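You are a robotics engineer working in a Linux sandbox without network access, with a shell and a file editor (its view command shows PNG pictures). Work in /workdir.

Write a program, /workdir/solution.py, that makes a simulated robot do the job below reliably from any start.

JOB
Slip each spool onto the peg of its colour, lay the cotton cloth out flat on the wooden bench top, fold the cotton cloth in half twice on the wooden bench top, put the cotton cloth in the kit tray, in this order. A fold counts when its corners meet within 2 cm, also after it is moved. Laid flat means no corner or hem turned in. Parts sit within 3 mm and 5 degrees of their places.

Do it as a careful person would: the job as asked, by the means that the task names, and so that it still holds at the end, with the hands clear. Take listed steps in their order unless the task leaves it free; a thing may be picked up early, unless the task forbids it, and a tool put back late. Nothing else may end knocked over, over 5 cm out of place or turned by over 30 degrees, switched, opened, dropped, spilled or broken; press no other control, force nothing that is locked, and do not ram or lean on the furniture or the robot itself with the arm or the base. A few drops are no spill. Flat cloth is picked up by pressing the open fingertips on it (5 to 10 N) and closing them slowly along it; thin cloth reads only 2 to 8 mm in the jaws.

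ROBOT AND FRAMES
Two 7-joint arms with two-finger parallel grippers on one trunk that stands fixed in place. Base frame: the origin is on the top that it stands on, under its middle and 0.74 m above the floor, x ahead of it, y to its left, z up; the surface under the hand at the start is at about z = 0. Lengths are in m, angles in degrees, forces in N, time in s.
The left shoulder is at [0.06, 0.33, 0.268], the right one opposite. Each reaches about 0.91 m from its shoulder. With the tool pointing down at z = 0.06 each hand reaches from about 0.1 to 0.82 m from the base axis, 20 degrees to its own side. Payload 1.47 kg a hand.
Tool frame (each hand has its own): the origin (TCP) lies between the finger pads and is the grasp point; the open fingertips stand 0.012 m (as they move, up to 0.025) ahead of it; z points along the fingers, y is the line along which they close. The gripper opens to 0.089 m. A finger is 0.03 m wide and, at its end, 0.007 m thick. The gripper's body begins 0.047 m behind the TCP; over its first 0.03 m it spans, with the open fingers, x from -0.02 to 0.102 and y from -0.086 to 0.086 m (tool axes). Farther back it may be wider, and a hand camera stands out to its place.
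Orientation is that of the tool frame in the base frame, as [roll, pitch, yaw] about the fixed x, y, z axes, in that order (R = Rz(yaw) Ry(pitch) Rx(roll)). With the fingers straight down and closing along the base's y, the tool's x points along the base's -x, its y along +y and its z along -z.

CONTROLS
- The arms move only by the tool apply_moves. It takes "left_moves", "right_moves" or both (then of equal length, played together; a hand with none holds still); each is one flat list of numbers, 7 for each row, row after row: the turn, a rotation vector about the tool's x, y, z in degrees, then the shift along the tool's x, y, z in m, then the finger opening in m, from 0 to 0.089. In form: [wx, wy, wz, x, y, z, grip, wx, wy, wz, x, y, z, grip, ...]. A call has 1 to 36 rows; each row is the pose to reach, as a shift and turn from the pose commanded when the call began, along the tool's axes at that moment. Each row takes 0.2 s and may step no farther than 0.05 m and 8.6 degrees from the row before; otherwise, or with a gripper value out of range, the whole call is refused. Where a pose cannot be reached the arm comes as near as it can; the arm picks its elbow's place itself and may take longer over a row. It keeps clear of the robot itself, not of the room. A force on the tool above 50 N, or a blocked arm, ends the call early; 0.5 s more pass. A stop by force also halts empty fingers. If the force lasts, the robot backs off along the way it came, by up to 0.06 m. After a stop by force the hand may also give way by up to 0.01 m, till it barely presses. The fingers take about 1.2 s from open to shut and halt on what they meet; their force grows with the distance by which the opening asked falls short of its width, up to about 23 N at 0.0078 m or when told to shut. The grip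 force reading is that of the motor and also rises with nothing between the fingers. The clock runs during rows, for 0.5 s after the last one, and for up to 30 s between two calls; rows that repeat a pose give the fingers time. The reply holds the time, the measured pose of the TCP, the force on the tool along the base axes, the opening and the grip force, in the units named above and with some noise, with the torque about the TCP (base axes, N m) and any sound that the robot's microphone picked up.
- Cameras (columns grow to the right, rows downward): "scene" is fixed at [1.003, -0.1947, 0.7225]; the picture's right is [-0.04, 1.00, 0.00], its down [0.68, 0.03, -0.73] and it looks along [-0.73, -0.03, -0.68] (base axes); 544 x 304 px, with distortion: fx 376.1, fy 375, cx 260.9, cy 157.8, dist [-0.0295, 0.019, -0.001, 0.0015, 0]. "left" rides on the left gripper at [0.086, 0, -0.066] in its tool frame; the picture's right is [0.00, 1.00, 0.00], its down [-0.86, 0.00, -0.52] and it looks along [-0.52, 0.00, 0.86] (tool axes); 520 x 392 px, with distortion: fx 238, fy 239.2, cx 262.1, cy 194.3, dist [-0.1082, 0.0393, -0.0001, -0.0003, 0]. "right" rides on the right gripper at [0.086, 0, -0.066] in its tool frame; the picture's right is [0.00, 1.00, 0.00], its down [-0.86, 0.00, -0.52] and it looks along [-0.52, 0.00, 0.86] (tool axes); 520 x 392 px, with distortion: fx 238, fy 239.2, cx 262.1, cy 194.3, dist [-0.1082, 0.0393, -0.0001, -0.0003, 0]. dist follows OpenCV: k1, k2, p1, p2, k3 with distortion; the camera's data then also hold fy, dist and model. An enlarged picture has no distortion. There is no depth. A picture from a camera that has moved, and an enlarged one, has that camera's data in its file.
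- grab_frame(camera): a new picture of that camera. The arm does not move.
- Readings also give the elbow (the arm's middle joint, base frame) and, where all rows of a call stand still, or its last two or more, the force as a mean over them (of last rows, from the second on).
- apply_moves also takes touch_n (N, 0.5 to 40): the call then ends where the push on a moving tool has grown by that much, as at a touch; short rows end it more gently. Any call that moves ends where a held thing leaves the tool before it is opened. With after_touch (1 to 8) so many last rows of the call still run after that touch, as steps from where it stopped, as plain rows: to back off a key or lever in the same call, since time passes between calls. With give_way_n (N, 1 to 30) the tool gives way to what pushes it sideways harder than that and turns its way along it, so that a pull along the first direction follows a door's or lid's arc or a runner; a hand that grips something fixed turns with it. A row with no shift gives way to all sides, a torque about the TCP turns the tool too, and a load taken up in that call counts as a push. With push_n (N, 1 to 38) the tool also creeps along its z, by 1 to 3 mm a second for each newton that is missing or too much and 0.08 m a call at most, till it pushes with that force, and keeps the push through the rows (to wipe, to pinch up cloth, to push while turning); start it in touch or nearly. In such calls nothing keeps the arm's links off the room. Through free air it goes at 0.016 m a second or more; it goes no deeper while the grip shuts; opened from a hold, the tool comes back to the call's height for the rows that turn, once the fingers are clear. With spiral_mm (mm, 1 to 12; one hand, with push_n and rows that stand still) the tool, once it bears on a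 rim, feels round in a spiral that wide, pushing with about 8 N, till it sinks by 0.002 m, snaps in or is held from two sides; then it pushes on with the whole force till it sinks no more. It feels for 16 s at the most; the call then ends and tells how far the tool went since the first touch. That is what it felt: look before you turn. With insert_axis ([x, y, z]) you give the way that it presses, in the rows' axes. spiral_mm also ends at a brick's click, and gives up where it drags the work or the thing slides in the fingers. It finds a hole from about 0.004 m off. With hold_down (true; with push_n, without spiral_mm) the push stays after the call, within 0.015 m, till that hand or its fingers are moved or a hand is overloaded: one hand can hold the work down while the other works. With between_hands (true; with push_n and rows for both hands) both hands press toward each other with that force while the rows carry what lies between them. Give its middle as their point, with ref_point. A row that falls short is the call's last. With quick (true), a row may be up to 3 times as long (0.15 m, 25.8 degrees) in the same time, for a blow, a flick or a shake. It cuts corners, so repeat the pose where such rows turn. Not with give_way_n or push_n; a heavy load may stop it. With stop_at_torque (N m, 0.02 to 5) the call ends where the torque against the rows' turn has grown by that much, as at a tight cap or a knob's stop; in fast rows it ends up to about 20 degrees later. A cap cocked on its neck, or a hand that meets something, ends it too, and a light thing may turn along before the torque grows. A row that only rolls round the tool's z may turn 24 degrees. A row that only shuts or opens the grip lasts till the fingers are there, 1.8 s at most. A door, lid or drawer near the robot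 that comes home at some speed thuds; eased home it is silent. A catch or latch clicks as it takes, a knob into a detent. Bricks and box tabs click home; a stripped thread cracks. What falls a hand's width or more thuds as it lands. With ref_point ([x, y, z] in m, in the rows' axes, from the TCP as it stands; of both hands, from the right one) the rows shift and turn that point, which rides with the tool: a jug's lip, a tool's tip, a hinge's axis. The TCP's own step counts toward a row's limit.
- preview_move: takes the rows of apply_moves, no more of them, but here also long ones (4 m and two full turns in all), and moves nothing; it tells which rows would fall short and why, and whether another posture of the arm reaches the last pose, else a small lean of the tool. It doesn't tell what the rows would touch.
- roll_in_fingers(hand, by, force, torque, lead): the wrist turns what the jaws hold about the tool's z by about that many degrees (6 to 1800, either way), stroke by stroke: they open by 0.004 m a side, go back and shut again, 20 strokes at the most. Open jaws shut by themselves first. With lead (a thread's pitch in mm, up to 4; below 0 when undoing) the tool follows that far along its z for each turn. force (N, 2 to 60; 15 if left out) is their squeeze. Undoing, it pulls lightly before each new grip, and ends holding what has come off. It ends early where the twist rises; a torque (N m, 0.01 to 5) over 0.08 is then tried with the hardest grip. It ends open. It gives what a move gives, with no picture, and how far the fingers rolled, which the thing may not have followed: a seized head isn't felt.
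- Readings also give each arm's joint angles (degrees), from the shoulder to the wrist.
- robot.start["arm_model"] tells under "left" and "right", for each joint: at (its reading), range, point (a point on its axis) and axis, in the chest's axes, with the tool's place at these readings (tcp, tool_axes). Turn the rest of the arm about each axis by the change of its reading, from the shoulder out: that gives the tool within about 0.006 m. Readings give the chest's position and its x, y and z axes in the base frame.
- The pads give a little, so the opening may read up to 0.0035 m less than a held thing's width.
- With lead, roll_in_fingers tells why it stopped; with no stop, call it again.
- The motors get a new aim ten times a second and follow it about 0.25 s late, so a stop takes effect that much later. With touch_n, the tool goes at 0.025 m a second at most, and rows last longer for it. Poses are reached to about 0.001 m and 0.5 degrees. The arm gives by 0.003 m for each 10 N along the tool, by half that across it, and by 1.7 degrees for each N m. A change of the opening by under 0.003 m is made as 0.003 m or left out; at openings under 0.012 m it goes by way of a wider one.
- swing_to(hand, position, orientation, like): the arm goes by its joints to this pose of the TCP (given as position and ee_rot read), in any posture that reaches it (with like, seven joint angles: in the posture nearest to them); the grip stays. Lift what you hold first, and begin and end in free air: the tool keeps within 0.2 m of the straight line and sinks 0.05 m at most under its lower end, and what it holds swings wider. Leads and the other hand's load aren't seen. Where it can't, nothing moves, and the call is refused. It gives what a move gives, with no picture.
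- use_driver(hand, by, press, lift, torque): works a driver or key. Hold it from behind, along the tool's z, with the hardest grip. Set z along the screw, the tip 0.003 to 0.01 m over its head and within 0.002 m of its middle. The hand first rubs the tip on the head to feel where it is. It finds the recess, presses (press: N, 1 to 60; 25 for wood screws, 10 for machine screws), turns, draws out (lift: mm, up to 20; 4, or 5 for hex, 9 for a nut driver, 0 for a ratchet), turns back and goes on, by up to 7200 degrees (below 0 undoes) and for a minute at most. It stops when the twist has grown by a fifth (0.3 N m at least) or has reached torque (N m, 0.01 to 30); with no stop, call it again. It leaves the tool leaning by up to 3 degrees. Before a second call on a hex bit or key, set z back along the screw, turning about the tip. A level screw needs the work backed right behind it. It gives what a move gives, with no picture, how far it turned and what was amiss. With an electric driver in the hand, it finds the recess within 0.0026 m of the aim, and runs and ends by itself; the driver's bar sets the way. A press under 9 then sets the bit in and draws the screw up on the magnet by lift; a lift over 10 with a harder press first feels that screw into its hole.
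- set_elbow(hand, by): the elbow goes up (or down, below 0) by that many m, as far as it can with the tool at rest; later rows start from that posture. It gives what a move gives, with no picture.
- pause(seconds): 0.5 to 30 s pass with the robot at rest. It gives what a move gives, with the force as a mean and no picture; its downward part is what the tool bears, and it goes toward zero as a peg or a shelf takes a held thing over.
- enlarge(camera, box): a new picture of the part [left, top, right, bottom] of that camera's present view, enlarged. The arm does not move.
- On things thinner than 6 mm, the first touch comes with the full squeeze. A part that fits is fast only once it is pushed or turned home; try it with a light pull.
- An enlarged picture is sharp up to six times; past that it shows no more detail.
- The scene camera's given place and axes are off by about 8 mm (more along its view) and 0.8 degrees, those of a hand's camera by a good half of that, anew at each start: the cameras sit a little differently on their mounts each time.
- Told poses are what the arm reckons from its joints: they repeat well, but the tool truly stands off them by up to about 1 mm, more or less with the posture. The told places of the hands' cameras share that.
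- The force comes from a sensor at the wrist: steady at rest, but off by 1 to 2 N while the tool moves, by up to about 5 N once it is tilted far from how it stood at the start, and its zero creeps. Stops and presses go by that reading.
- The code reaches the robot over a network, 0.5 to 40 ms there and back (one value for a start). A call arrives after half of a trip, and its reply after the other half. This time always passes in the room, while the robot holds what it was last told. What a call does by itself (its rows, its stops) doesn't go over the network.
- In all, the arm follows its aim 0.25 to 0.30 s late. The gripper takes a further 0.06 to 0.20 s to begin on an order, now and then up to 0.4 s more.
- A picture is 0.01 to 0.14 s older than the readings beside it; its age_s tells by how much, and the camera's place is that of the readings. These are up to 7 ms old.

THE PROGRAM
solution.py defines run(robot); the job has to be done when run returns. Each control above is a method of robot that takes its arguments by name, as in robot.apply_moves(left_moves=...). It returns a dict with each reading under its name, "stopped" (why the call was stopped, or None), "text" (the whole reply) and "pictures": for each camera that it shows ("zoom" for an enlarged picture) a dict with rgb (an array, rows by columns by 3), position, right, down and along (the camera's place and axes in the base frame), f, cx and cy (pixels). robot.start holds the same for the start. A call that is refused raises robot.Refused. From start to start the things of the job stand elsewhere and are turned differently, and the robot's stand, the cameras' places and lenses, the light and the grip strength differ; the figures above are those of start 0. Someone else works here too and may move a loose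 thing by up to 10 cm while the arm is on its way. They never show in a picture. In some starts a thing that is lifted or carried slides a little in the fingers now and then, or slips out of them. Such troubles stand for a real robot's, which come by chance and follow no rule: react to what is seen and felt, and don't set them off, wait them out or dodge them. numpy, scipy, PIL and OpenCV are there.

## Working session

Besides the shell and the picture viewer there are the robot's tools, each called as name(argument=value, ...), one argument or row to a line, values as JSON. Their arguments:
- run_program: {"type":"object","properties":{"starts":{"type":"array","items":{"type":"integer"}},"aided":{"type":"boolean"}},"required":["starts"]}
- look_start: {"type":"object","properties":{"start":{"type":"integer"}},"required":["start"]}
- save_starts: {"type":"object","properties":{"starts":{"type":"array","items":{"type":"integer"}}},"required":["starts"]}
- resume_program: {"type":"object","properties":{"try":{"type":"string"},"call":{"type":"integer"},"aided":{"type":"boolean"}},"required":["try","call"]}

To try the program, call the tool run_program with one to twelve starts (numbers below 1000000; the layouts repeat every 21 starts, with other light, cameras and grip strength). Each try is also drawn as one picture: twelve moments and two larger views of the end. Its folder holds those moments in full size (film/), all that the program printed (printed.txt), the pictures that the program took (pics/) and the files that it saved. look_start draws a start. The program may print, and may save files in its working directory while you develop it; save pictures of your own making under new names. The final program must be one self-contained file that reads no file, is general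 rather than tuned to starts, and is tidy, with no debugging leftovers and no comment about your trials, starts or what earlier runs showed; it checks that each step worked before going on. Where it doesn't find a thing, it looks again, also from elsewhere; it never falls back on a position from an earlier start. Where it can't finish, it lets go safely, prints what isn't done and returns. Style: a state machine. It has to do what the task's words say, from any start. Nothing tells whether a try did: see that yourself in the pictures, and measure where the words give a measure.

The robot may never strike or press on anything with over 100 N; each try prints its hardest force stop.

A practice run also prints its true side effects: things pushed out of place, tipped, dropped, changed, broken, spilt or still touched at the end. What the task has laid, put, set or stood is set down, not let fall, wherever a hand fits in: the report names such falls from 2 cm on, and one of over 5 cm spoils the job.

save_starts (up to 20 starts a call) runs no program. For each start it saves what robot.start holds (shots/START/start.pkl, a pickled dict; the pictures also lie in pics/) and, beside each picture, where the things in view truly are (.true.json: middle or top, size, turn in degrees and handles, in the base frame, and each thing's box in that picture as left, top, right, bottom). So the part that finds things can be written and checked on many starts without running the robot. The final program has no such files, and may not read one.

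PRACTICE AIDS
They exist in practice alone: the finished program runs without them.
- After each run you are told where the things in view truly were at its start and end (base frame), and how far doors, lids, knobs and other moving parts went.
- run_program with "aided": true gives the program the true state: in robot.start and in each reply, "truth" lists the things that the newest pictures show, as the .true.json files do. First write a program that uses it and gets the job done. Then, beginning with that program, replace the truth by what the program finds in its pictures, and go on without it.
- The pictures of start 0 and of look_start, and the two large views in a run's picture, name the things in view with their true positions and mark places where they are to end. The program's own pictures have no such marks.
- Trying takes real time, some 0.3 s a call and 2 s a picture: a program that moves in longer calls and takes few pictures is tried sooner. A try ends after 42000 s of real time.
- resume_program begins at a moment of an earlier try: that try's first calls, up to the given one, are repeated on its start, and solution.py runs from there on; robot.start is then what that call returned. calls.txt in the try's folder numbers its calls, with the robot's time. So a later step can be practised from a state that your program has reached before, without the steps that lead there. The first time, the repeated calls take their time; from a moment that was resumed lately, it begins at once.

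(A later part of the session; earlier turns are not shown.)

```bash
cd /workdir; cat dev/hooks.py dev/fake.py dev/dry.py dev/build.sh dev/dryall.sh dev/top.py dev/zc.py dev/sum.py dev/lays.py dev/tags.py
```

```text
# ---- development hooks (not part of the final program)
import os, pickle, time, traceback
START = int(os.getcwd().split('start')[-1].split('_')[0])
_LOG = open('log.txt', 'w')
def log(*a): print(' '.join(map(str, a)).replace('np.float64', '').replace('np.', ''), file=_LOG, flush=True)
def print(*a, **k):
    import builtins
    builtins.print(*a, **(k or dict(file=_LOG, flush=True)))
def mm(x): return np.round(np.asarray(x, float) * 1000).astype(int).tolist()
class Dev: t = 0; n = 0; truth = None; t0 = time.time(); tag = ''; job = None; why = None; cloth = None
def tcloth(): return Dev.cloth
def tspread():
    c = np.array(Dev.cloth['own_corners']); d = sorted(dist(a, b) for i, a in enumerate(c) for b in c[:i]); return mm([d[1], d[-1]])
def show(tag=''):
    c = tcloth()
    if c: log('TRUE', tag, 'call', Dev.n, mm(c['own_corners']), 'open', c['lies_open'], 'top', c['top_z'], 'spread', tspread())
_call = Rig.call
def _logged(self, control, **kw):
    r = _call(self, control, **kw)
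    Dev.n += 1
    if r.get('truth'):
        Dev.truth = r['truth']; Dev.cloth = next((t for t in Dev.truth if 'cloth' in t['name'] and 'own_corners' in t), Dev.cloth)
    if 'left_position' in r and not r.get('pictures'):
        opt = ' '.join(f'{k}={v}' for k, v in kw.items() if k not in ('left_moves', 'right_moves', 'like', 'position', 'orientation', 'hand', 'insert_axis'))
        Dev.t = r['time_s']
        for h in HANDS:
            if h + '_moves' in kw or kw.get('hand') == h:
                log(f"  [{Dev.n}] t={r['time_s']} {h[0]}{' swing' * (control == 'swing_to')} p={self.position(h).round(4).tolist()} o={[round(x) for x in self.pose(h)[3:6]]} F={r[h+'_force']} w={self.width(h)} gf={self.squeeze(h)} j={[round(x) for x in self.joints(h)]} {opt} {'STOP '+r['stopped'][:110] if r['stopped'] else ''}")
        if 'spiral_mm' in kw: log('   TEXT', r.get('text', '')[-300:].replace('\n', ' '))
    return r
Rig.call = _logged
_view = Eyes._view
def _view2(self, hand, picture):
    v = _view(self, hand, picture)
    if type(self.rig.robot).__name__ != 'Fake' or os.environ.get('KEEP'):
        pickle.dump(dict(pic=picture, cam=hand, truth=Dev.truth, wood=v.wood, fix=self.fix[hand], r={k: x for k, x in self.rig.now.items() if k not in ('pictures', 'truth', 'text', 'arm_model')}), open(f"k{Dev.n:03d}_{Dev.tag}_{hand}.pkl", 'wb'))
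    return v
Eyes._view = _view2
_inv, _gap = Arm.inverse, Rig.gap
def _inv2(self, q, position, rot, **k):
    r = _inv(self, q, position, rot, **k)
    if r is None: Dev.why = ('IK', self.hand, np.round(position, 3).tolist(), np.round(rot[:, 2], 2).tolist(), np.round(q).tolist())
    return r
def _gap2(self, balls):
    v = _gap(self, balls)
    if v < 0:
        R = Arm.RADII; D = np.linalg.norm(balls['left'][:, None] - balls['right'], axis=2) - R[:, None] - R
        Dev.why = ('gap', round(v, 3), 'arms', round(D.min(), 3), [int(i) for i in np.unravel_index(D.argmin(), D.shape)], 'wall', [round((b[:, 0] - R).min() - Rig.REAR_LIMIT, 3) for b in balls.values()], [b[-1].round(2).tolist() for b in balls.values()])
    return v
Arm.inverse, Rig.gap = _inv2, _gap2
def _state(name):
    f = getattr(Job, name)
    def g(self):
        Dev.job = self; Dev.tag = name + (str(self.folds) if name == 'inspect' else ''); c0 = time.process_time()
        log('STATE', name, 't', Dev.t, 'real', round(time.time() - Dev.t0))
        if name in globals().get('STOP_AT', ()) or time.time() - Dev.t0 > globals().get('MAX_REAL', 5400): return None
        try:
            r = f(self)
        except Trouble as e:
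            log('TROUBLE', e, [f'{x.name}:{x.lineno}' for x in traceback.extract_tb(e.__traceback__)[1:]], Dev.why); show('trouble'); raise
        except Exception:
            log('CRASH', traceback.format_exc()); raise
        if name == 'survey':
            p = self.place; log('SURVEY', 'front', mm(p.front), 'right', mm(self.rig.right_edge), 'tray', mm(p.tray.centre), 'cloth', mm(p.cloth_at), {h: (mm(x[:3]), np.degrees(x[3:]).round(2).tolist()) for h, x in p.eyes.fix.items()})
        if name == 'mount_spools': log('SPOOLS', [(mm(t['centre']), t['tilt']) for t in Dev.truth or [] if 'spool' in t['name']], 'filled', self.place.tray.filled, 'pegs', mm(list(self.place.tray.pegs.values())))
        if name == 'inspect':
            c = self.cloth; fr = c.frame()
            log('SEEN', Dev.tag, 'area', round(c.area / SIZE ** 2, 3), 'cut', int(c.cut.sum()), fr and ('corners', mm(fr[0]), 'sides', mm(np.linalg.norm(fr[0] - np.roll(fr[0], 1, 0), axis=1)), 'gaps', mm(fr[1])), '->', r); show(Dev.tag)
        if time.process_time() - c0 > 5: log('  cpu', round(time.process_time() - c0))
        return r
    setattr(Job, name, g)
for _n in Job.LIMITS: _state(_n)
def _trace(cls, name, say):
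    f = getattr(cls, name)
    def g(self, *a, **k):
        try: r = f(self, *a, **k)
        except Trouble: log(name.upper(), 'failed', say(self, None, *a, **k)); raise
        log(name.upper(), say(self, r, *a, **k)); return r
    setattr(cls, name, g)
_w = lambda s: [(s.rig.width(h), s.rig.squeeze(h)) for h in HANDS]
_trace(Fingers, 'pinch', lambda s, r, ways, d: ({h: (mm(w['tip'][:2]), round(w['yaw']), np.round(w['lean']).tolist()) for h, w in ways.items()}, _w(s)))
_trace(Spreading, 'lay_by', lambda s, r, a, b: (r, mm(a.place), round(a.clean, 2), mm(b.place), round(b.clean, 2), r and (mm(s.place.cloth_at), round(bearing(s.lead)))))
_trace(Spreading, 'draw', lambda s, r, c, f, t: (r, mm(c.place), round(c.clean, 2), mm(t)))
_trace(Spreading, 'smooth', lambda s, r, c: r)
_trace(Folding, 'first', lambda s, r, *a: (mm(s.place.cloth_at), s.lead is not None and round(bearing(s.lead)), s.crest and round(s.crest * 1000, 1)))
_trace(Folding, 'gather', lambda s, r, ways: ({h: np.round(np.array(w['tip'][:2]) * 1000, 1).tolist() for h, w in ways.items()}, _w(s)))
_trace(Folding, 'second', lambda s, r, *a: (mm(s.place.cloth_at), s.lead is not None and round(bearing(s.lead)), s.closed_corner is not None and round(bearing(s.closed_corner))))
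_trace(Stowing, 'stow', lambda s, r, *a: (r is not None and round(bearing(r)), mm(s.place.tray.bay), round(bearing(s.place.tray.along))))
_trace(Spools, 'slip_on', lambda s, r, peg, tilt: (r, np.round(peg * 1000, 1).tolist(), tilt, round(s.height(), 4)))
# kinematic stand-in for the robot with a crude renderer and a scripted cloth, to catch errors offline
import pickle,numpy as np,json,glob,os,sys,cv2
from scipy.spatial.transform import Rotation
from world import world
WOOD=np.array([205.,171,140]); HANDS=('left','right')
def tinted(t,g): return WOOD*g*np.exp([t[0],0,t[1]])
def tw(a): return np.array([np.cos(np.radians(a)),np.sin(np.radians(a))])
def perp(v): return np.array([-v[1],v[0]])
def unit(v): return v/np.linalg.norm(v)
class Fake:
    class Refused(Exception): pass
    def __init__(s,n,ns):
        s.start=pickle.load(open(f'/workdir/shots/{n}/start.pkl','rb')); s.ns=ns; s.w=w=world(n); s.rng=np.random.default_rng(n)
        s.r=dict(s.start); s.r['pictures']={}
        s.arm={h:ns['Arm'](h,s.start['arm_model'][h],np.array(s.start['chest position'])) for h in HANDS}
        t=cv2.GaussianBlur(s.rng.normal(size=(1200,1200)).astype(np.float32),(0,0),2.0); s.tex=1+0.035*t/t.std()
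        u=tw(w['yaw']); v=perp(u); s.cols=list(ns['COLOURS'].values())
        s.pegs=[w['tray']+0.1275*v+a*u for a in (.09,.03,-.03,-.09)]
        sp=[]
        for p in w['spools']:
            if all(np.linalg.norm(np.subtract(p,q))>0.02 for q in sp): sp.append(np.array(p))
        s.spools=sp; s.held={h:None for h in HANDS}; s.lays=0; s.closed={}
        c=np.array(w['cloth']['own_corners'])[:,:2]; s.hem(c[2],c[3],0.13); s.log=[]
    def hem(s,a,b,depth):
        e=unit(b-a); n=perp(e); s.poly=np.array([a,b,b+n*0.06,(a+b)/2+n*depth*0.8,a+n*0.06]); s.origin=(a+b)/2; s.e=e
    def rect(s,c,t,L,W,e,origin):
        p=perp(t); s.poly=np.array([c+t*L/2*i+p*W/2*j for i,j in ((1,-1),(1,1),(-1,1),(-1,-1))]); s.e=e; s.origin=origin
    def R(s,h): return Rotation.from_euler('xyz',s.r[h+'_ee_rot'],degrees=True).as_matrix()
    def P(s,h): return np.array(s.r[h+'_position'])
    def _set(s,h,p,R,q):
        s.r[h+'_position']=list(p); s.r[h+'_ee_rot']=list(Rotation.from_matrix(R).as_euler('xyz',degrees=True)); s.r[h+'_joint angles']=list(q)
    def swing_to(s,hand,position,orientation,like):
        s._set(hand,position,Rotation.from_euler('xyz',orientation,degrees=True).as_matrix(),like); s.r['time_s']=round(s.r['time_s']+3.5,1); return dict(s.r)
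    def apply_moves(s,left_moves=None,right_moves=None,**o):
        tag=s.ns['Dev'].tag; before={h:(s.P(h),s.R(h)) for h in HANDS}; released=[]
        if left_moves and right_moves: assert len(left_moves)==len(right_moves)
        for h,m in (('left',left_moves),('right',right_moves)):
            if m is None: continue
            m=np.array(m).reshape(-1,7); p0=s.P(h); R0=s.R(h); q=np.array(s.r[h+'_joint angles']); pp,Rp=p0,R0; assert len(m)<=36
            if tag=='spread' and h=='left' and o.get('touch_n',9)<2: m=m.copy(); d=np.linalg.norm(p0-s.P('right')); m[:,3:6]*=(0.329-d)/(0.345-d)
            for row in m:
                p=p0+R0@row[3:6]; R=R0@Rotation.from_rotvec(row[:3],degrees=True).as_matrix()
                assert np.linalg.norm(p-pp)<=0.05 and s.ns['turn_between'](R,Rp)<=8.6,('row too long',np.linalg.norm(p-pp),s.ns['turn_between'](R,Rp))
                q2=s.arm[h].inverse(q,p,R,steps=30,spare=0); q=q if q2 is None else q2; pp,Rp=p,R
            s._set(h,p,R,q); g=m[-1,6]; pad=(p+0.012*R[:,2])
            if g==0 and s.held[h] is None:
                k=[i for i,x in enumerate(s.spools) if np.linalg.norm(x-pad[:2])<0.01]
                s.held[h]=k[0] if k and tag=='mount_spools' else 'cloth'; s.closed[h]=pad[:2]
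            elif g>0.01 and s.held[h] is not None:
                if s.held[h]=='cloth': released.append(h)
                else: s.spools[s.held[h]]=(before[h][0]+0.012*before[h][1][:,2])[:2]
                s.held[h]=None
            s.r[h+'_width']=g if s.held[h] is None else 0.004 if s.held[h]=='cloth' else 0.033; s.r[h+'_gripper_force']=22 if g==0 else 0
            if tag=='smooth' and 'push_n' in o and h=='left': c,t=s.flat; s.rect(c,t,0.355,0.355,perp(t),c)
        if released:
            mid=np.mean([before[h][0][:2] for h in released],axis=0); lean=unit(sum(before[h][1][:2,2] for h in released)+1e-9)
            e=unit(before['left'][0][:2]-before['right'][0][:2]); t=perp(e)*np.sign(perp(e)@lean)
            if tag=='spread' and len(released)==2:
                s.lays+=1; c=mid-0.1*t; s.flat=c,t; s.rect(c-0.018*t,t,0.319,0.355,e,c)
                if s.lays<int(os.environ.get('LAYS',1)): p=s.poly; s.poly=np.array([p[0],p[1]-0.06*perp(t),p[1]-0.06*t,p[2],p[3]])
            elif tag=='spread':
                a,b=s.poly[:2].copy(); d=mid-s.closed[released[0]]; near=np.linalg.norm(a-s.closed[released[0]])<np.linalg.norm(b-s.closed[released[0]])
                if near: a=a+d; b=a+unit(b-a)*min(np.linalg.norm(b-a),0.28)
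                else: b=b+d; a=b+unit(a-b)*min(np.linalg.norm(b-a),0.28)
                s.hem(a,b,0.16)
            elif tag=='fold_once': t=-t; c=mid-0.088*t; s.rect(c,t,0.177,0.355,e*np.sign(s.e@(s.closed['left']-s.closed['right'])),c)
            elif tag=='fold_twice':
                t=s.ns['Dev'].job.folding.lead; c=mid-0.082*t+0.009*e; s.rect(c,t,0.177,0.177,t,c)
            elif tag=='stow':
                d=s.ns['Dev'].job.place.tray.bay; t=tw(s.w['yaw']); s.rect(d,t,0.177,0.177,t,d)
        s.r['time_s']=round(s.r['time_s']+0.5+0.2*(len(left_moves or right_moves)//7),1); return dict(s.r)
    def pause(s,seconds): return dict(s.r)
    def camera(s,h):
        R=s.R(h); return dict(position=s.P(h)+R@[0.086,0,-0.066],right=R@[0,1,0.],down=R@[-0.8562,0,-0.5167],along=R@[-0.5167,0,0.8562],f=238.,cx=262.1,cy=194.3)
    def render(s,c):
        X,Y=np.meshgrid((np.arange(520)-c['cx'])/c['f'],(np.arange(392)-c['cy'])/c['f']); ray=X[...,None]*c['right']+Y[...,None]*c['down']+c['along']
        k=-1/np.minimum(ray[...,2:],-1e-3); at=lambda z:c['position'][:2]+ray[...,:2]*k*(c['position'][2]-z)
        p=at(0); on=(p[...,0]<s.w['front']+0.011)&(p[...,1]>s.w['right']-0.015); q=np.where(on[...,None],p,at(-0.74)); q=((q+1.2)/0.002).astype(np.float32)
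        im=cv2.remap(s.tex,q[...,0],q[...,1],cv2.INTER_LINEAR,borderMode=cv2.BORDER_WRAP)[...,None]*WOOD
        def disc(x,r,z,col):
            d=at(z)-x; im[d[...,0]**2+d[...,1]**2<r*r]=col
        for x,col in zip(s.pegs,s.cols): disc(x,0.021,0.007,tinted(col,0.5))
        p=at(0.003); inside=np.zeros(p.shape[:2],bool)
        for a,b in zip(s.poly,np.roll(s.poly,-1,0)):
            inside^=((a[1]>p[...,1])!=(b[1]>p[...,1]))&(p[...,0]<(b[0]-a[0])*(p[...,1]-a[1])/(b[1]-a[1]+1e-12)+a[0])
        white=np.cos(2*np.pi*((p-s.origin)@s.e-0.0045)/0.0236)>0.75
        im[inside]=tinted((-0.45,0.65),0.55); im[inside&white]=tinted((-0.2,0.25),1.1)
        for i,x in enumerate(s.spools):
            if i in s.held.values(): continue
            for z in (0.008,0.016,0.024,0.032,0.04): disc(x,0.015,z,tinted(s.cols[i],0.5))
            disc(x,0.017,0.048,tinted((-0.1,0.02),1.2)); disc(x,0.005,0.048,WOOD*0.3)
        return dict(c,rgb=np.clip(cv2.GaussianBlur(im,(0,0),0.6)-4,0,255).astype(np.uint8))
    def grab_frame(s,camera): return dict(stopped=None,pictures={camera:s.render(s.camera(camera))})
    def enlarge(s,camera,box):
        c=s.camera(camera); k=520/(box[2]-box[0])/1.07; assert min(box)>=0 and box[2]<=520 and box[3]<=392
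        c.update(f=238*k,cx=260+(c['cx']-(box[0]+box[2])/2)*k,cy=196+(c['cy']-(box[1]+box[3])/2)*k); return dict(stopped=None,pictures={'zoom':s.render(c)})
def load(n,path='/workdir/solution.py'):
    os.makedirs(f'/tmp/start{n}',exist_ok=True); os.chdir(f'/tmp/start{n}')
    ns={}; exec(compile(open(path).read(),path,'exec'),ns); return ns
import os; os.environ['OMP_NUM_THREADS']=os.environ['OPENBLAS_NUM_THREADS']='1'
import sys,time; sys.path.insert(0,'/workdir/dev')
from fake import *
cv2.setNumThreads(1)
n=int(sys.argv[1]); ns=load(n,'/workdir/dev/try.py'); f=Fake(n,ns); t=time.time(); ns['run'](f); L=open('log.txt').read().splitlines()
short={'survey':'V','mount_spools':'M','inspect':'.','spread':'S','smooth':'s','fold_once':'1','fold_twice':'2','stow':'T','finish':'F'}
print(n,''.join(short[l.split()[1]] if l.startswith('STATE') else '!' if l.startswith('TROUBLE') else 'd' if l.startswith('DRAW (True') else '' for l in L),'sim',f.r['time_s'],'cpu',round(time.time()-t),L[-1],*[l[:330] for l in L if l.startswith('TROUBLE')][:1])
#!/bin/bash
# build.sh        -> dev/try.py (with hooks) ; build.sh dev -> solution.py with hooks ; build.sh final -> solution.py without
cd /workdir; cat src/*.py dev/hooks.py $2 > dev/try.py
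[ "$1" = dev ] && cp dev/try.py solution.py
[ "$1" = final ] && cat src/*.py > solution.py
true
#!/bin/bash
cd /workdir; echo ${@:-$(seq 0 20)} | tr ' ' '\n' | xargs -P 2 -I{} sh -c 'python3 dev/dry.py {} 2>&1 | tail -3' | sort -n
# top.py RUN cols scale start:call ...   rectified top views (x up, y left) with true corners
from vis import *
run,cols,sc=sys.argv[1],int(sys.argv[2]),float(sys.argv[3]); ims=[]; half=float(os.environ.get('HALF',0.23))
for a in sys.argv[4:]:
    s,k=a.split(':'); f=glob.glob(f'/workdir/runs/{run}_start{s}/k{int(k):03d}_*.pkl')[0]; v=load(f)
    c=[t for t in v.truth if 'own_corners' in t][0]; C=np.array(c['own_corners']); mid=(C[:,:2].min(0)+C[:,:2].max(0))/2 if c['lies_open']>0.7 else np.array(c['centre'][:2])
    ch=Chart(mid,half,half/230,-90); im=show(v.sample(ch.points,0.003)[0])[::-1].copy()
    for i,p in enumerate(C):
        q=ch.pixel(p[:2]); q=(int(q[0]),int(im.shape[0]-1-q[1])); cv2.circle(im,q,3,(255,0,0),-1); cv2.putText(im,f'{i} z{round(p[2]*1000)}',(q[0]-14,q[1]-6),0,0.42,(200,0,0),1)
    cv2.putText(im,f"{a} open {c['lies_open']} top {c['top_z']}",(3,13),0,0.5,(0,0,0),1); ims.append(im)
montage(ims,cols,sc)
# zc.py RUN cols half corner start:call ...   zoom on a true corner
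from vis import *
run,cols,half,k0=sys.argv[1],int(sys.argv[2]),float(sys.argv[3]),int(sys.argv[4]); ims=[]
for a in sys.argv[5:]:
    s,k=a.split(':'); f=glob.glob(f'/workdir/runs/{run}_start{s}/k{int(k):03d}_*.pkl')[0]; v=load(f)
    c=[t for t in v.truth if 'own_corners' in t][0]; C=np.array(c['own_corners'])
    ch=Chart(C[k0,:2],half,half/150,-90); im=show(v.sample(ch.points,0.003)[0])[::-1].copy()
    for i,p in enumerate(C):
        q=ch.pixel(p[:2]); q=(int(q[0]),int(im.shape[0]-1-q[1])); cv2.circle(im,q,3,(255,0,0),-1); cv2.putText(im,f'{i} z{round(p[2]*1000)}',(q[0]-14,q[1]-6),0,0.42,(200,0,0),1)
    cv2.putText(im,f"{a} open {c['lies_open']} top {c['top_z']}",(3,13),0,0.5,(0,0,0),1); ims.append(im)
montage(ims,cols,1)
import sys,glob,re
short={'survey':'V','mount_spools':'M','inspect':'.','spread':'S','smooth':'s','fold_once':'1','fold_twice':'2','stow':'T','finish':'F','unfold':'U','mend':'m'}
for d in sorted(glob.glob(f'/workdir/runs/{sys.argv[1]}_start*'),key=lambda d:int(d.split('start')[-1])):
    L=open(d+'/log.txt').read().splitlines(); s=''
    for l in L:
        if l.startswith('STATE'): s+=short.get(l.split()[1],'?'); last=l
        elif l.startswith('TROUBLE'): s+='!'
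        elif l.startswith('DRAW (True'): s+='d'
        elif l.startswith('TRUE inspect'):
            o=float(l.split('open')[1].split()[0]); s=s[:-1]+(f' {round(o*100)} ' if l.startswith('TRUE inspect0') else f' <{l.split("spread")[1].strip()}> ')
    print(d.split('start')[-1],s,'|',last[6:],'|',L[-1][:60])
import sys,glob,re,numpy as np
for d in sorted(glob.glob(f'/workdir/runs/{sys.argv[1]}_start*'),key=lambda d:int(d.split('start')[-1])):
    L=open(d+'/log.txt').read().splitlines(); out=''; pos={}
    for l in L:
        m=re.match(r'  \[\d+\] t=\S+ (\w) .*?p=(\[.*?\])',l)
        if m:
            pos[m[1]]=np.array(eval(m[2]))
            if 'touch_n' in l and 'r' in pos and pos['l'][2]>0.3: span=np.linalg.norm(pos['l']-pos['r'])
        if l.startswith('PINCH ('): w=[x[0] for x in eval(l[6:])[1]]
        if l.startswith('LAY_BY (True'):
            x=eval(l[7:]); out+=f"\n {d.split('start')[-1]:>3} lay {x[5][1]:4} clean {x[2]:.2f} {x[4]:.2f} w {w[0]*1000:.1f} {w[1]*1000:.1f} span {span*1000:.0f} "
        if l.startswith('SMOOTH True'): out+=' s'
        if l.startswith('DRAW (True'): out+=' d'
        if l.startswith('SEEN inspect0'): sides=re.search(r"'sides', (\[.*?\]), 'gaps', (\[.*?\])",l); nxt=l.split('-> ')[-1]
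        if l.startswith('TRUE inspect0'):
            out+=f" |{l.split()[3]}: {l.split('open')[1].split()[0]} "+(f"{min(eval(sides[1]))}/{max(eval(sides[2]))}" if sides else '')+(' OK' if nxt=='fold_once' else '')
    print(out[out.find('\n')+1:] if '\n' in out else '')
import sys,glob,cv2,numpy as np,pickle,os
# tags.py RUN starts(comma|all) tag[,tag] cols scale
run,starts,tags,cols,sc=sys.argv[1],sys.argv[2],sys.argv[3].split(','),int(sys.argv[4]),float(sys.argv[5])
ds=sorted(glob.glob(f'runs/{run}_start*'),key=lambda d:int(d.split('start')[-1])) if starts=='all' else [f'runs/{run}_start{s}' for s in starts.split(',')]
ims=[]
for d in ds:
    fs=sorted(f for t in tags for f in glob.glob(f'{d}/k*_{t}*.pkl'))
    row=[]
    for f in fs:
        x=pickle.load(open(f,'rb'))['pic']['rgb'][...,::-1]; x=cv2.copyMakeBorder(x[:392,:520],0,392-min(392,x.shape[0]),0,0,0)
        x=cv2.resize(x,None,fx=sc,fy=sc,interpolation=cv2.INTER_AREA)
        cv2.putText(x,d.split('start')[-1]+' '+os.path.basename(f)[1:-4],(3,13),0,0.42,(0,0,255),1); row.append(x)
    if cols<0:
        row=row[:-cols]
        while row and len(row)<-cols: row.append(row[0]*0)
    ims+=row
cols=abs(cols)
while len(ims)%cols: ims.append(ims[0]*0)
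cv2.imwrite('dev/v.png',np.vstack([np.hstack(ims[i:i+cols]) for i in range(0,len(ims),cols)])); print(len(ims))
```

```bash
cd /workdir; cat src/b_sight.py src/c_kit.py src/f_spools.py
```

```text
# ---------------------------------------------------------------- pictures

class View:
    """A picture with the place of its camera. Its colours are scaled so that the bench's wood is (1, 1, 1).

    `fix` is the mounting error of the camera: a shift and a rotation vector in the frame of the tool.
    """

    def __init__(self, picture, tool, wood, fix=np.zeros(6)):
        self.picture, self.tool, self.wood = picture, tool, wood
        self.rgb = ((picture['rgb'] + 4.0) / wood).astype(np.float32)
        turn = tool @ Rotation.from_rotvec(fix[3:]).as_matrix() @ tool.T
        self.position = np.array(picture['position']) + tool @ fix[:3]
        self.axes = turn @ np.array([picture['right'], picture['down'], picture['along']], float).T
        self.matrix = np.array([[picture['f'], 0, picture['cx']], [0, picture.get('fy', picture['f']), picture['cy']], [0, 0, 1.0]])
        self.lens = np.array(picture.get('dist', np.zeros(5)), float)

    def placed(self, position, axes):
        other = copy.copy(self)
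        other.position, other.axes = position, axes
        return other

    def refixed(self, fix):
        plain = np.array([self.picture[k] for k in ('right', 'down', 'along')], float).T
        return self.placed(self.picture['position'] + self.tool @ fix[:3],
                           self.tool @ Rotation.from_rotvec(fix[3:]).as_matrix() @ self.tool.T @ plain)

    def project(self, points):
        seen = (np.asarray(points, float) - self.position) @ self.axes
        flat = seen[..., :2] / np.maximum(seen[..., 2:], 1e-3)
        x, y = np.moveaxis(np.clip(flat, -2, 2), -1, 0)
        k1, k2, p1, p2, k3 = self.lens
        r2 = x * x + y * y
        gain = 1 + r2 * (k1 + r2 * (k2 + r2 * k3))
        bent = np.stack([x * gain + 2 * p1 * x * y + p2 * (r2 + 2 * x * x), y * gain + p1 * (r2 + 2 * y * y) + 2 * p2 * x * y], -1)
        return bent * self.matrix.diagonal()[:2] + self.matrix[:2, 2]

    def ground(self, pixels):
        flat = cv2.undistortPoints(np.asarray(pixels, float).reshape(-1, 1, 2), self.matrix, self.lens)[:, 0]
        rays = np.c_[flat, np.ones(len(flat))] @ self.axes.T
        return self.position[:2] - rays[:, :2] * self.position[2] / np.minimum(rays[:, 2:], -1e-3)

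    def middle(self):
        return self.ground([self.matrix[0, 2], 0.7 * self.matrix[1, 2]])[0]

    def sample(self, places, z):
        """The colours at these places (rows by columns by 2) and heights, and which of them are in the picture."""
        pixels = self.project(np.dstack([places, np.broadcast_to(z, places.shape[:2])])).astype(np.float32)
        inside = np.all((pixels > 2) & (pixels < np.array(self.rgb.shape[1::-1]) - 3), axis=-1)
        rgb = cv2.remap(self.rgb, pixels[..., 0], pixels[..., 1], cv2.INTER_CUBIC)
        return np.where(inside[..., None], np.maximum(rgb, 0.02), np.float32(1)), inside


class Chart:
    """A raster over the bench: columns run along `heading`, rows along the direction 90 degrees to its left."""

    def __init__(self, centre, half, step, heading=0.0):
        self.centre, self.step = np.array(centre[:2], float), step
        self.axes = np.array([towards(heading), towards(heading + 90)])
        self.middle = np.round(np.broadcast_to(half, 2) / step)
        columns, rows = np.meshgrid(*(np.arange(2 * m + 1) for m in self.middle))
        self.points = self.place(np.stack([columns, rows], -1))

    def place(self, pixels):
        return self.centre + (np.asarray(pixels) - self.middle) * self.step @ self.axes

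    def pixel(self, points):
        return (np.asarray(points) - self.centre) @ self.axes.T / self.step + self.middle

    def read(self, image, points):
        return ndimage.map_coordinates(image.astype(np.float32), np.moveaxis(self.pixel(points), -1, 0)[::-1], order=1)

    def ring_mean(self, image, inner, outer):
        span = np.arange(-int(outer / self.step), int(outer / self.step) + 1) * self.step
        radius = np.hypot(span, span[:, None])
        ring = (radius >= inner) & (radius <= outer)
        return cv2.filter2D(image.astype(np.float32), -1, ring / ring.sum())

    def peaks(self, score, least, apart):
        best = (score > least) & (score == ndimage.maximum_filter(score, 2 * int(apart / self.step) + 1))
        found = []
        for point in self.points[best][np.argsort(-score[best])]:
            if all(dist(point, other) > apart for other in found):
                found.append(point)
        return found


def blur(image, sigma):
    return cv2.GaussianBlur(image.astype(np.float32), (0, 0), sigma)


def disc(radius):
    return cv2.getStructuringElement(cv2.MORPH_ELLIPSE, (2 * int(radius) + 1,) * 2)


def tint(rgb):
    return np.log(rgb[..., ::2] / rgb[..., 1:2])


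def off_tint(rgb, wanted):
    return np.linalg.norm(tint(rgb) - wanted, axis=-1)


def is_wood(rgb):
    return (off_tint(rgb, (0, 0)) < 0.17) & (rgb[..., 1] > 0.4)


def wood_colour(rgb):
    """The colour of the wood in a raw picture, or None if there is too little of it."""
    red, green, blue = np.moveaxis(blur(rgb, 1.5), -1, 0)
    wood = (red > 1.12 * blue) & (red > 1.02 * green) & (red < 1.5 * green) & (blue > 0.5 * red) & (red > 70) & (red < 250)
    return np.median(rgb[wood], axis=0) + 4.0 if wood.mean() > 0.2 else None


def wood_grain(chart, view):
    """The fine pattern of the wood as seen on the bench's plane, and where there is wood."""
    rgb, inside = view.sample(chart.points, 0.0)
    wood = cv2.erode((inside & is_wood(blur(rgb, 1))).astype(np.uint8), disc(2)).astype(np.float32)
    light = np.log(rgb[..., 1:].mean(-1))
    grain = (blur(light, 0.8) - blur(light * wood, 4) / (blur(wood, 4) + 1e-6)) * wood
    return np.clip(grain, -0.04, 0.04), wood > 0


def match_grain(chart, first, second, reach, size=14):
    """Patches of wood seen in both pictures: their places in each, and how firmly the grain pins them down."""
    (a, in_a), (b, in_b) = first, second
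    both = cv2.blur((in_a & in_b).astype(np.float32), (2 * size + 1,) * 2)
    edge, found = size + reach, []
    for row, column in itertools.product(*(range(edge, length - edge, size) for length in a.shape)):
        if both[row, column] < 0.9:
            continue
        patch = a[row - size:row + size + 1, column - size:column + size + 1]
        score = cv2.matchTemplate(b[row - edge:row + edge + 1, column - edge:column + edge + 1], patch, cv2.TM_CCOEFF_NORMED)
        i, j = np.unravel_index(score.argmax(), score.shape)
        if score[i, j] < 0.55 or not (0 < i < 2 * reach and 0 < j < 2 * reach):
            continue
        s = score[i - 1:i + 2, j - 1:j + 2].astype(float)
        cross = (s[2, 2] + s[0, 0] - s[2, 0] - s[0, 2]) / 4
        peak = -np.array([[s[1, 0] + s[1, 2] - 2 * s[1, 1], cross], [cross, s[0, 1] + s[2, 1] - 2 * s[1, 1]]])
        if np.linalg.eigvalsh(peak)[0] > 0.005:
            shift = np.linalg.solve(peak, [(s[1, 2] - s[1, 0]) / 2, (s[2, 1] - s[0, 1]) / 2]) + [j - reach, i - reach]
            found.append(([*chart.place([column, row]), 0], [*chart.place([column, row] + shift), 0],
                          np.linalg.cholesky(peak / (1.05 - s[1, 1])) / chart.step))
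    return found


def calibrate(views, chart, bare):
    """The mounting error that makes the bare wood look the same in all views of a hand camera, or None."""
    fix = np.zeros(6)
    for reach in (12, 6, 3):
        now = [view.refixed(fix) for view in views]
        grains = [(grain, wood & bare) for grain, wood in (wood_grain(chart, view) for view in now)]
        pairs = []
        for i, j in itertools.combinations(range(len(views)), 2):
            found = match_grain(chart, grains[i], grains[j], reach)
            if found:
                here, there, firm = map(np.array, zip(*found))
                pairs.append((i, j, now[i].project(here), now[j].project(there), firm))
        if not pairs:
            return None

        def misfit(guess):
            seen = [view.refixed(guess) for view in views]
            apart = [np.einsum('ni,nij->nj', seen[i].ground(a) - seen[j].ground(b), firm).ravel() for i, j, a, b, firm in pairs]
            return np.concatenate(apart + [guess / 0.04])

        for scale in (0.2 * reach, 0.05 * reach):
            fix = optimize.least_squares(misfit, fix, loss='cauchy', f_scale=scale, x_scale=0.01, ftol=1e-5).x
    return fix if np.sum(np.abs(misfit(fix)).reshape(-1, 2).max(1) < 0.4) > 60 else None


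def bench_edges(views, chart):
    """The front and the right edge of the bench: beyond them, the wood of the floor shifts from view to view."""
    alike, power = 0.0, 0.0
    for (a, in_a), (b, in_b) in itertools.combinations([wood_grain(chart, view) for view in views], 2):
        alike, power = alike + a * b, power + (a * a + b * b) / 2 * (in_a & in_b)
    vote = np.where(power > 0, blur(alike, 2) / (blur(power, 2) + 1e-9) - 0.4, -0.02)
    front, right = vote.shape[1] - 1, 0
    for _ in range(2):
        front = np.cumsum(vote[right:].sum(0)).argmax()
        right = len(vote) - 1 - np.cumsum(vote[::-1, :front].sum(1)).argmax()
    return chart.place([front, right]) + [-0.011, 0.015]


class Eyes:
    """The two hand cameras."""

    def __init__(self, rig):
        self.rig = rig
        self.fix = {hand: np.zeros(6) for hand in HANDS}
        self.wood, self.mount = {}, {}

    def _view(self, hand, picture):
        wood = wood_colour(picture['rgb'])
        if wood is not None:
            self.wood[hand] = wood
        return View(picture, self.rig.axes(hand), self.wood.get(hand, np.array([205.0, 171.0, 140.0])), self.fix[hand])

    def wide(self, hand):
        view = self._view(hand, self.rig.call('grab_frame', camera=hand)['pictures'][hand])
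        plain = view.refixed(np.zeros(6))
        self.mount[hand] = plain.placed(view.tool.T @ (plain.position - self.rig.position(hand)), view.tool.T @ plain.axes)
        return view

    def close(self, hand, centre, half, heights=(0.0,)):
        """An enlarged picture of what lies within `half` of this place."""
        mount, tool = self.mount[hand], self.rig.axes(hand)
        camera = mount.placed(self.rig.position(hand) + tool @ mount.position, tool @ mount.axes)
        pixels = camera.project([[*(centre[:2] + half * towards(a)), z] for a in range(0, 360, 30) for z in heights])
        frame = np.array(mount.rgb.shape[1::-1])
        size = frame * np.clip((np.ptp(pixels, axis=0) / frame).max(), 0.17, 1.0)
        corner = np.clip((pixels.min(0) + pixels.max(0) - size) / 2, 0, frame - size)
        if size[0] > 0.85 * frame[0]:
            return self.wide(hand)
        box = [int(v) for v in (*corner, *(corner + size))]
        return self._view(hand, self.rig.call('enlarge', camera=hand, box=box)['pictures']['zoom'])


# ---------------------------------------------------------------- finding the tray and the spools

COLOURS = {'purple': (0.11, 0.72), 'green': (-0.62, -0.12), 'yellow': (0.01, -0.61), 'red': (0.62, 0.08)}
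CREAM = (-0.1, 0.02)
TRAY_FLOOR, SPOOL_TOP = 0.006, 0.048
PEG_PITCH = 0.06


def fit_circle(chart, inner, centre, radius, slack):
    """The middle of a circle of about this radius within which `inner` is high."""
    rays = np.array([towards(a) for a in range(0, 360, 6)])
    for reach in (slack, slack / 2):
        radii = radius + np.linspace(-reach, reach, 41)
        fall = -np.gradient(chart.read(inner, centre + rays[:, None] * radii[:, None]), axis=1)
        edge, terms = radii[fall.argmax(1)], np.c_[rays, np.ones(len(rays))]
        weight = sharp = np.clip(fall.max(1), 1e-6, np.median(fall.max(1)) + 1e-6)
        for _ in range(8):
            fit = np.linalg.lstsq(terms * weight[:, None], edge * weight, rcond=None)[0]
            weight = sharp / np.hypot(1, (terms @ fit - edge) / 0.0003)
        centre, radius = centre + fit[:2], fit[2]
    return centre


def find_spools(view, centre, half, z=SPOOL_TOP):
    """Upright spools with their top at this height: an even cream ring round a dark hole."""
    chart = Chart(centre, half, float(np.clip(half / 200, 0.0004, 0.0012)))
    rgb, inside = view.sample(chart.points, z)
    light = np.log(blur(rgb, 0.7).min(-1))
    ring = chart.ring_mean(light, 0.0075, 0.0135)
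    rough = np.sqrt(np.maximum(chart.ring_mean(light ** 2, 0.0075, 0.0135) - ring ** 2, 0))
    cream = (off_tint(chart.ring_mean(rgb, 0.0075, 0.0135), CREAM) < 0.15) & (chart.ring_mean(inside, 0, 0.0135) > 0.99)
    score = np.minimum(ring - chart.ring_mean(light, 0, 0.004), 0.9) - 3 * rough
    return [fit_circle(chart, -blur(np.exp(light), 1), point, 0.005, 0.0025) for point in chart.peaks(score * cream, 0.15, 0.02)]


def find_discs(view, centre, half):
    """The coloured discs at the feet of empty pegs, as (place, colour)."""
    chart = Chart(centre, half, float(np.clip(half / 150, 0.0005, 0.0015)))
    rgb = blur(view.sample(chart.points, TRAY_FLOOR + 0.001)[0], 1)
    found = []
    for colour, wanted in COLOURS.items():
        match = off_tint(rgb, wanted) < 0.3
        score = chart.ring_mean(match, 0, 0.018) - chart.ring_mean(match, 0.024, 0.03)
        for point in chart.peaks(score, 0.72, 0.03):
            found.append((fit_circle(chart, tint(rgb) @ unit(wanted), point, 0.021, 0.004), colour))
    return found


def twine_colour(view, spot):
    """The colour on the side of an upright spool that faces the camera, or None."""
    facing = bearing(view.position[:2] - spot)
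    around = np.array([[spot + 0.014 * towards(facing + a) for a in range(-50, 51, 5)]] * 12)
    rgb = view.sample(around, np.linspace(TRAY_FLOOR + 0.006, SPOOL_TOP - 0.01, 12)[:, None])[0]
    shares = {colour: np.mean(off_tint(rgb, wanted) < 0.33) for colour, wanted in COLOURS.items()}
    colour = max(shares, key=shares.get)
    return colour if shares[colour] > 0.3 else None


class Tray:
    """The kit tray, placed by its row of pegs. `across` points from the pegs to the large compartment."""

    def __init__(self, pegs, colours, across):
        self.pegs, self.colours = dict(zip(colours, pegs)), colours
        self.along = unit(pegs[-1] - pegs[0])
        self.across = perp(self.along) * np.sign(perp(self.along) @ across)
        self.row = np.mean(pegs, axis=0)
        self.centre = self.row + 0.1275 * self.across
        self.bay = self.row + 0.159 * self.across
        self.filled, self.loose = [], []

    def distance(self, points):
        """How far these points are outside the tray."""
        local = np.abs((np.asarray(points) - self.centre) @ np.array([self.along, self.across]).T)
        return np.linalg.norm(np.maximum(local - [0.131, 0.161], 0), axis=-1)


def find_tray(view, centre, half, before=None):
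    """The tray with its filled pegs and loose spools, or None. `before` tells the colours of pegs that are covered."""
    spools = find_spools(view, centre, half)
    marks = [(point, colour) for point, colour in find_discs(view, centre, half) if all(dist(point, s) > 0.012 for s in spools)]
    marks += [(point, None) for point in spools if before]
    best, most = None, 2.5
    for ((a, _), (b, _)), (i, j) in itertools.product(itertools.permutations(marks, 2), itertools.combinations(range(4), 2)):
        if abs(dist(a, b) - (j - i) * PEG_PITCH) > 0.01:
            continue
        slots = a + np.outer(np.arange(4) - i, (b - a) / (j - i))
        hits = {k: mark for k, slot in enumerate(slots) for mark in marks if dist(mark[0], slot) < 0.007}
        colours = before.colours if before else [colour for _, colour in hits.values()]
        if len(set(colours)) < 4 or any(colour not in (None, colours[k]) for k, (_, colour) in hits.items()):
            continue
        step, first = np.polyfit(list(hits), [point for point, _ in hits.values()], 1)
        pegs = first + np.outer(np.arange(4) - 1.5, unit(step) * PEG_PITCH) + 1.5 * step
        loose = [s for s in spools if np.linalg.norm(pegs - s, axis=1).min() > 0.007]
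        if before:
            side = perp(step) * np.sign(perp(before.along) @ before.across)
            worth = len(hits) - dist(pegs, list(before.pegs.values()))
        else:
            side, worth = sum((s - first for s in loose), np.zeros(2)), len(hits) * bool(loose)
        if worth > most:
            best, most = Tray(pegs, colours, side), worth
            best.filled, best.loose = [colours[k] for k, (_, colour) in hits.items() if colour is None], loose
    return best


# ---------------------------------------------------------------- putting spools on pegs

class Spools:
    """Heights here are those of the middle of the finger pads."""
    LOOK, CARRY, OVER_PEG, HOLD = 0.135, 0.104, 0.09, 0.04
    SEATED = 0.06
    JAWS = 0.056
    TILTS = range(0, 33, 4)

    def __init__(self, rig, place):
        self.rig, self.place, self.eyes = rig, place, place.eyes
        self.hand = min(HANDS, key=lambda h: dist(rig.arm[h].base, place.tray.centre))

    def way(self, spot, z, tilt, **more):
        """The pads over this spot, with the fingers tilted towards the arm's base."""
        azimuth = self.rig.arm[self.hand].azimuth(spot)
        lean = -tilt * towards(azimuth)
        return dict(p=[*spot, z] - 0.012 * tool_axes(azimuth + 180, *lean)[:, 2], yaw=azimuth + 180, lean=lean, **more)

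    def height(self):
        return self.rig.position(self.hand)[2] + 0.012 * self.rig.axes(self.hand)[2, 2]

    def tilt_for(self, *spots):
        """The least tilt with which the hand can go down at each of these spots in turn."""
        for tilt in self.TILTS:
            if self.rig.can({self.hand: [self.way(spot, z, tilt) for spot in spots for z in (self.CARRY, self.HOLD, self.CARRY + 0.01)]}):
                return tilt
        raise Trouble('a spool or its peg is out of reach')

    def holds(self):
        return self.rig.grip[self.hand] < 0.01 and 0.026 < self.rig.width(self.hand) < 0.04

    def mount(self, spot):
        """Takes the spool that stands at about this spot to the peg of its colour."""
        rig, hand = self.rig, self.hand
        if not any(self.place.alone(hand, self.way(spot, self.LOOK, tilt, grip=self.JAWS)) for tilt in self.TILTS):
            raise Trouble('a spool is out of reach')
        view = self.eyes.close(hand, spot, 0.035, (TRAY_FLOOR, SPOOL_TOP))
        spot = min(find_spools(view, spot, 0.035), key=lambda seen: dist(seen, spot), default=None)
        colour = None if spot is None else twine_colour(view, spot)
        if colour is None:
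            raise Trouble('the spool is not where it was')
        tilt = self.tilt_for(spot, self.place.tray.pegs[colour])
        rig.go({hand: [self.way(spot, self.CARRY, tilt), self.way(spot, 0.068, tilt, step=0.02)]})
        rig.go({hand: self.way(spot, self.HOLD, tilt, step=0.005)}, touch_n=7)
        rig.move({hand: dict(grip=0.0)})
        try:
            self.deliver(colour, tilt)
        except Trouble:
            self.put_down(tilt)
            raise
        rig.move({hand: dict(grip=0.045)})
        rig.go({hand: dict(z=self.CARRY + 0.012)})

    def deliver(self, colour, tilt):
        rig, hand = self.rig, self.hand
        for _ in range(3):
            if not self.holds():
                raise Trouble('no spool in the fingers')
            peg = self.place.tray.pegs[colour]
            rig.go({hand: [dict(z=max(rig.position(hand)[2], self.CARRY + 0.012)), self.way(peg, self.CARRY, tilt)]})
            view = self.eyes.close(hand, peg, 0.04, (TRAY_FLOOR,))
            found = [seen for seen, own in find_discs(view, peg, 0.05) if own == colour]
            if not found:
                self.place.see_tray(hand, grip=0.0)
            elif self.slip_on(found[0], tilt):
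                return
        raise Trouble('the spool does not go onto its peg')

    def slip_on(self, peg, tilt):
        rig, hand = self.rig, self.hand
        rig.go({hand: [self.way(peg, self.CARRY - 0.004, tilt), dict(rows=2)]})
        for force in (3, 9):
            if self.height() > self.SEATED:
                rig.move({hand: dict(z=0.05, step=0.004)}, touch_n=force)
        if self.height() > self.SEATED and self.holds():
            rig.move({hand: dict(rows=4)}, push_n=8, spiral_mm=5, insert_axis=(-rig.axes(hand)[2]).tolist())
        if self.HOLD + 0.004 < self.height() < 0.079:
            rig.move({hand: dict(z=0.05, step=0.004)}, touch_n=6)
        return self.holds() and self.height() < self.SEATED

    def put_down(self, tilt):
        """Stands a spool that is still in the fingers on a free part of the tray's floor."""
        rig, hand, tray = self.rig, self.hand, self.place.tray
        if self.holds():
            spots = [tray.bay + 0.07 * (i * tray.along + j * tray.across) for i, j in itertools.product((-1, 0, 1), repeat=2)]
            spots.sort(key=lambda spot: -min([dist(spot, other) for other in tray.loose], default=0))
            for spot in spots:
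                ways = [dict(z=max(rig.position(hand)[2], self.CARRY + 0.012)), self.way(spot, self.CARRY, tilt)]
                if rig.can({hand: ways}, {hand: dict(z=0.045)}):
                    rig.move({hand: ways})
                    break
            rig.move({hand: dict(z=0.045, step=0.005)}, touch_n=3)
        rig.move({hand: dict(grip=self.JAWS)})
```

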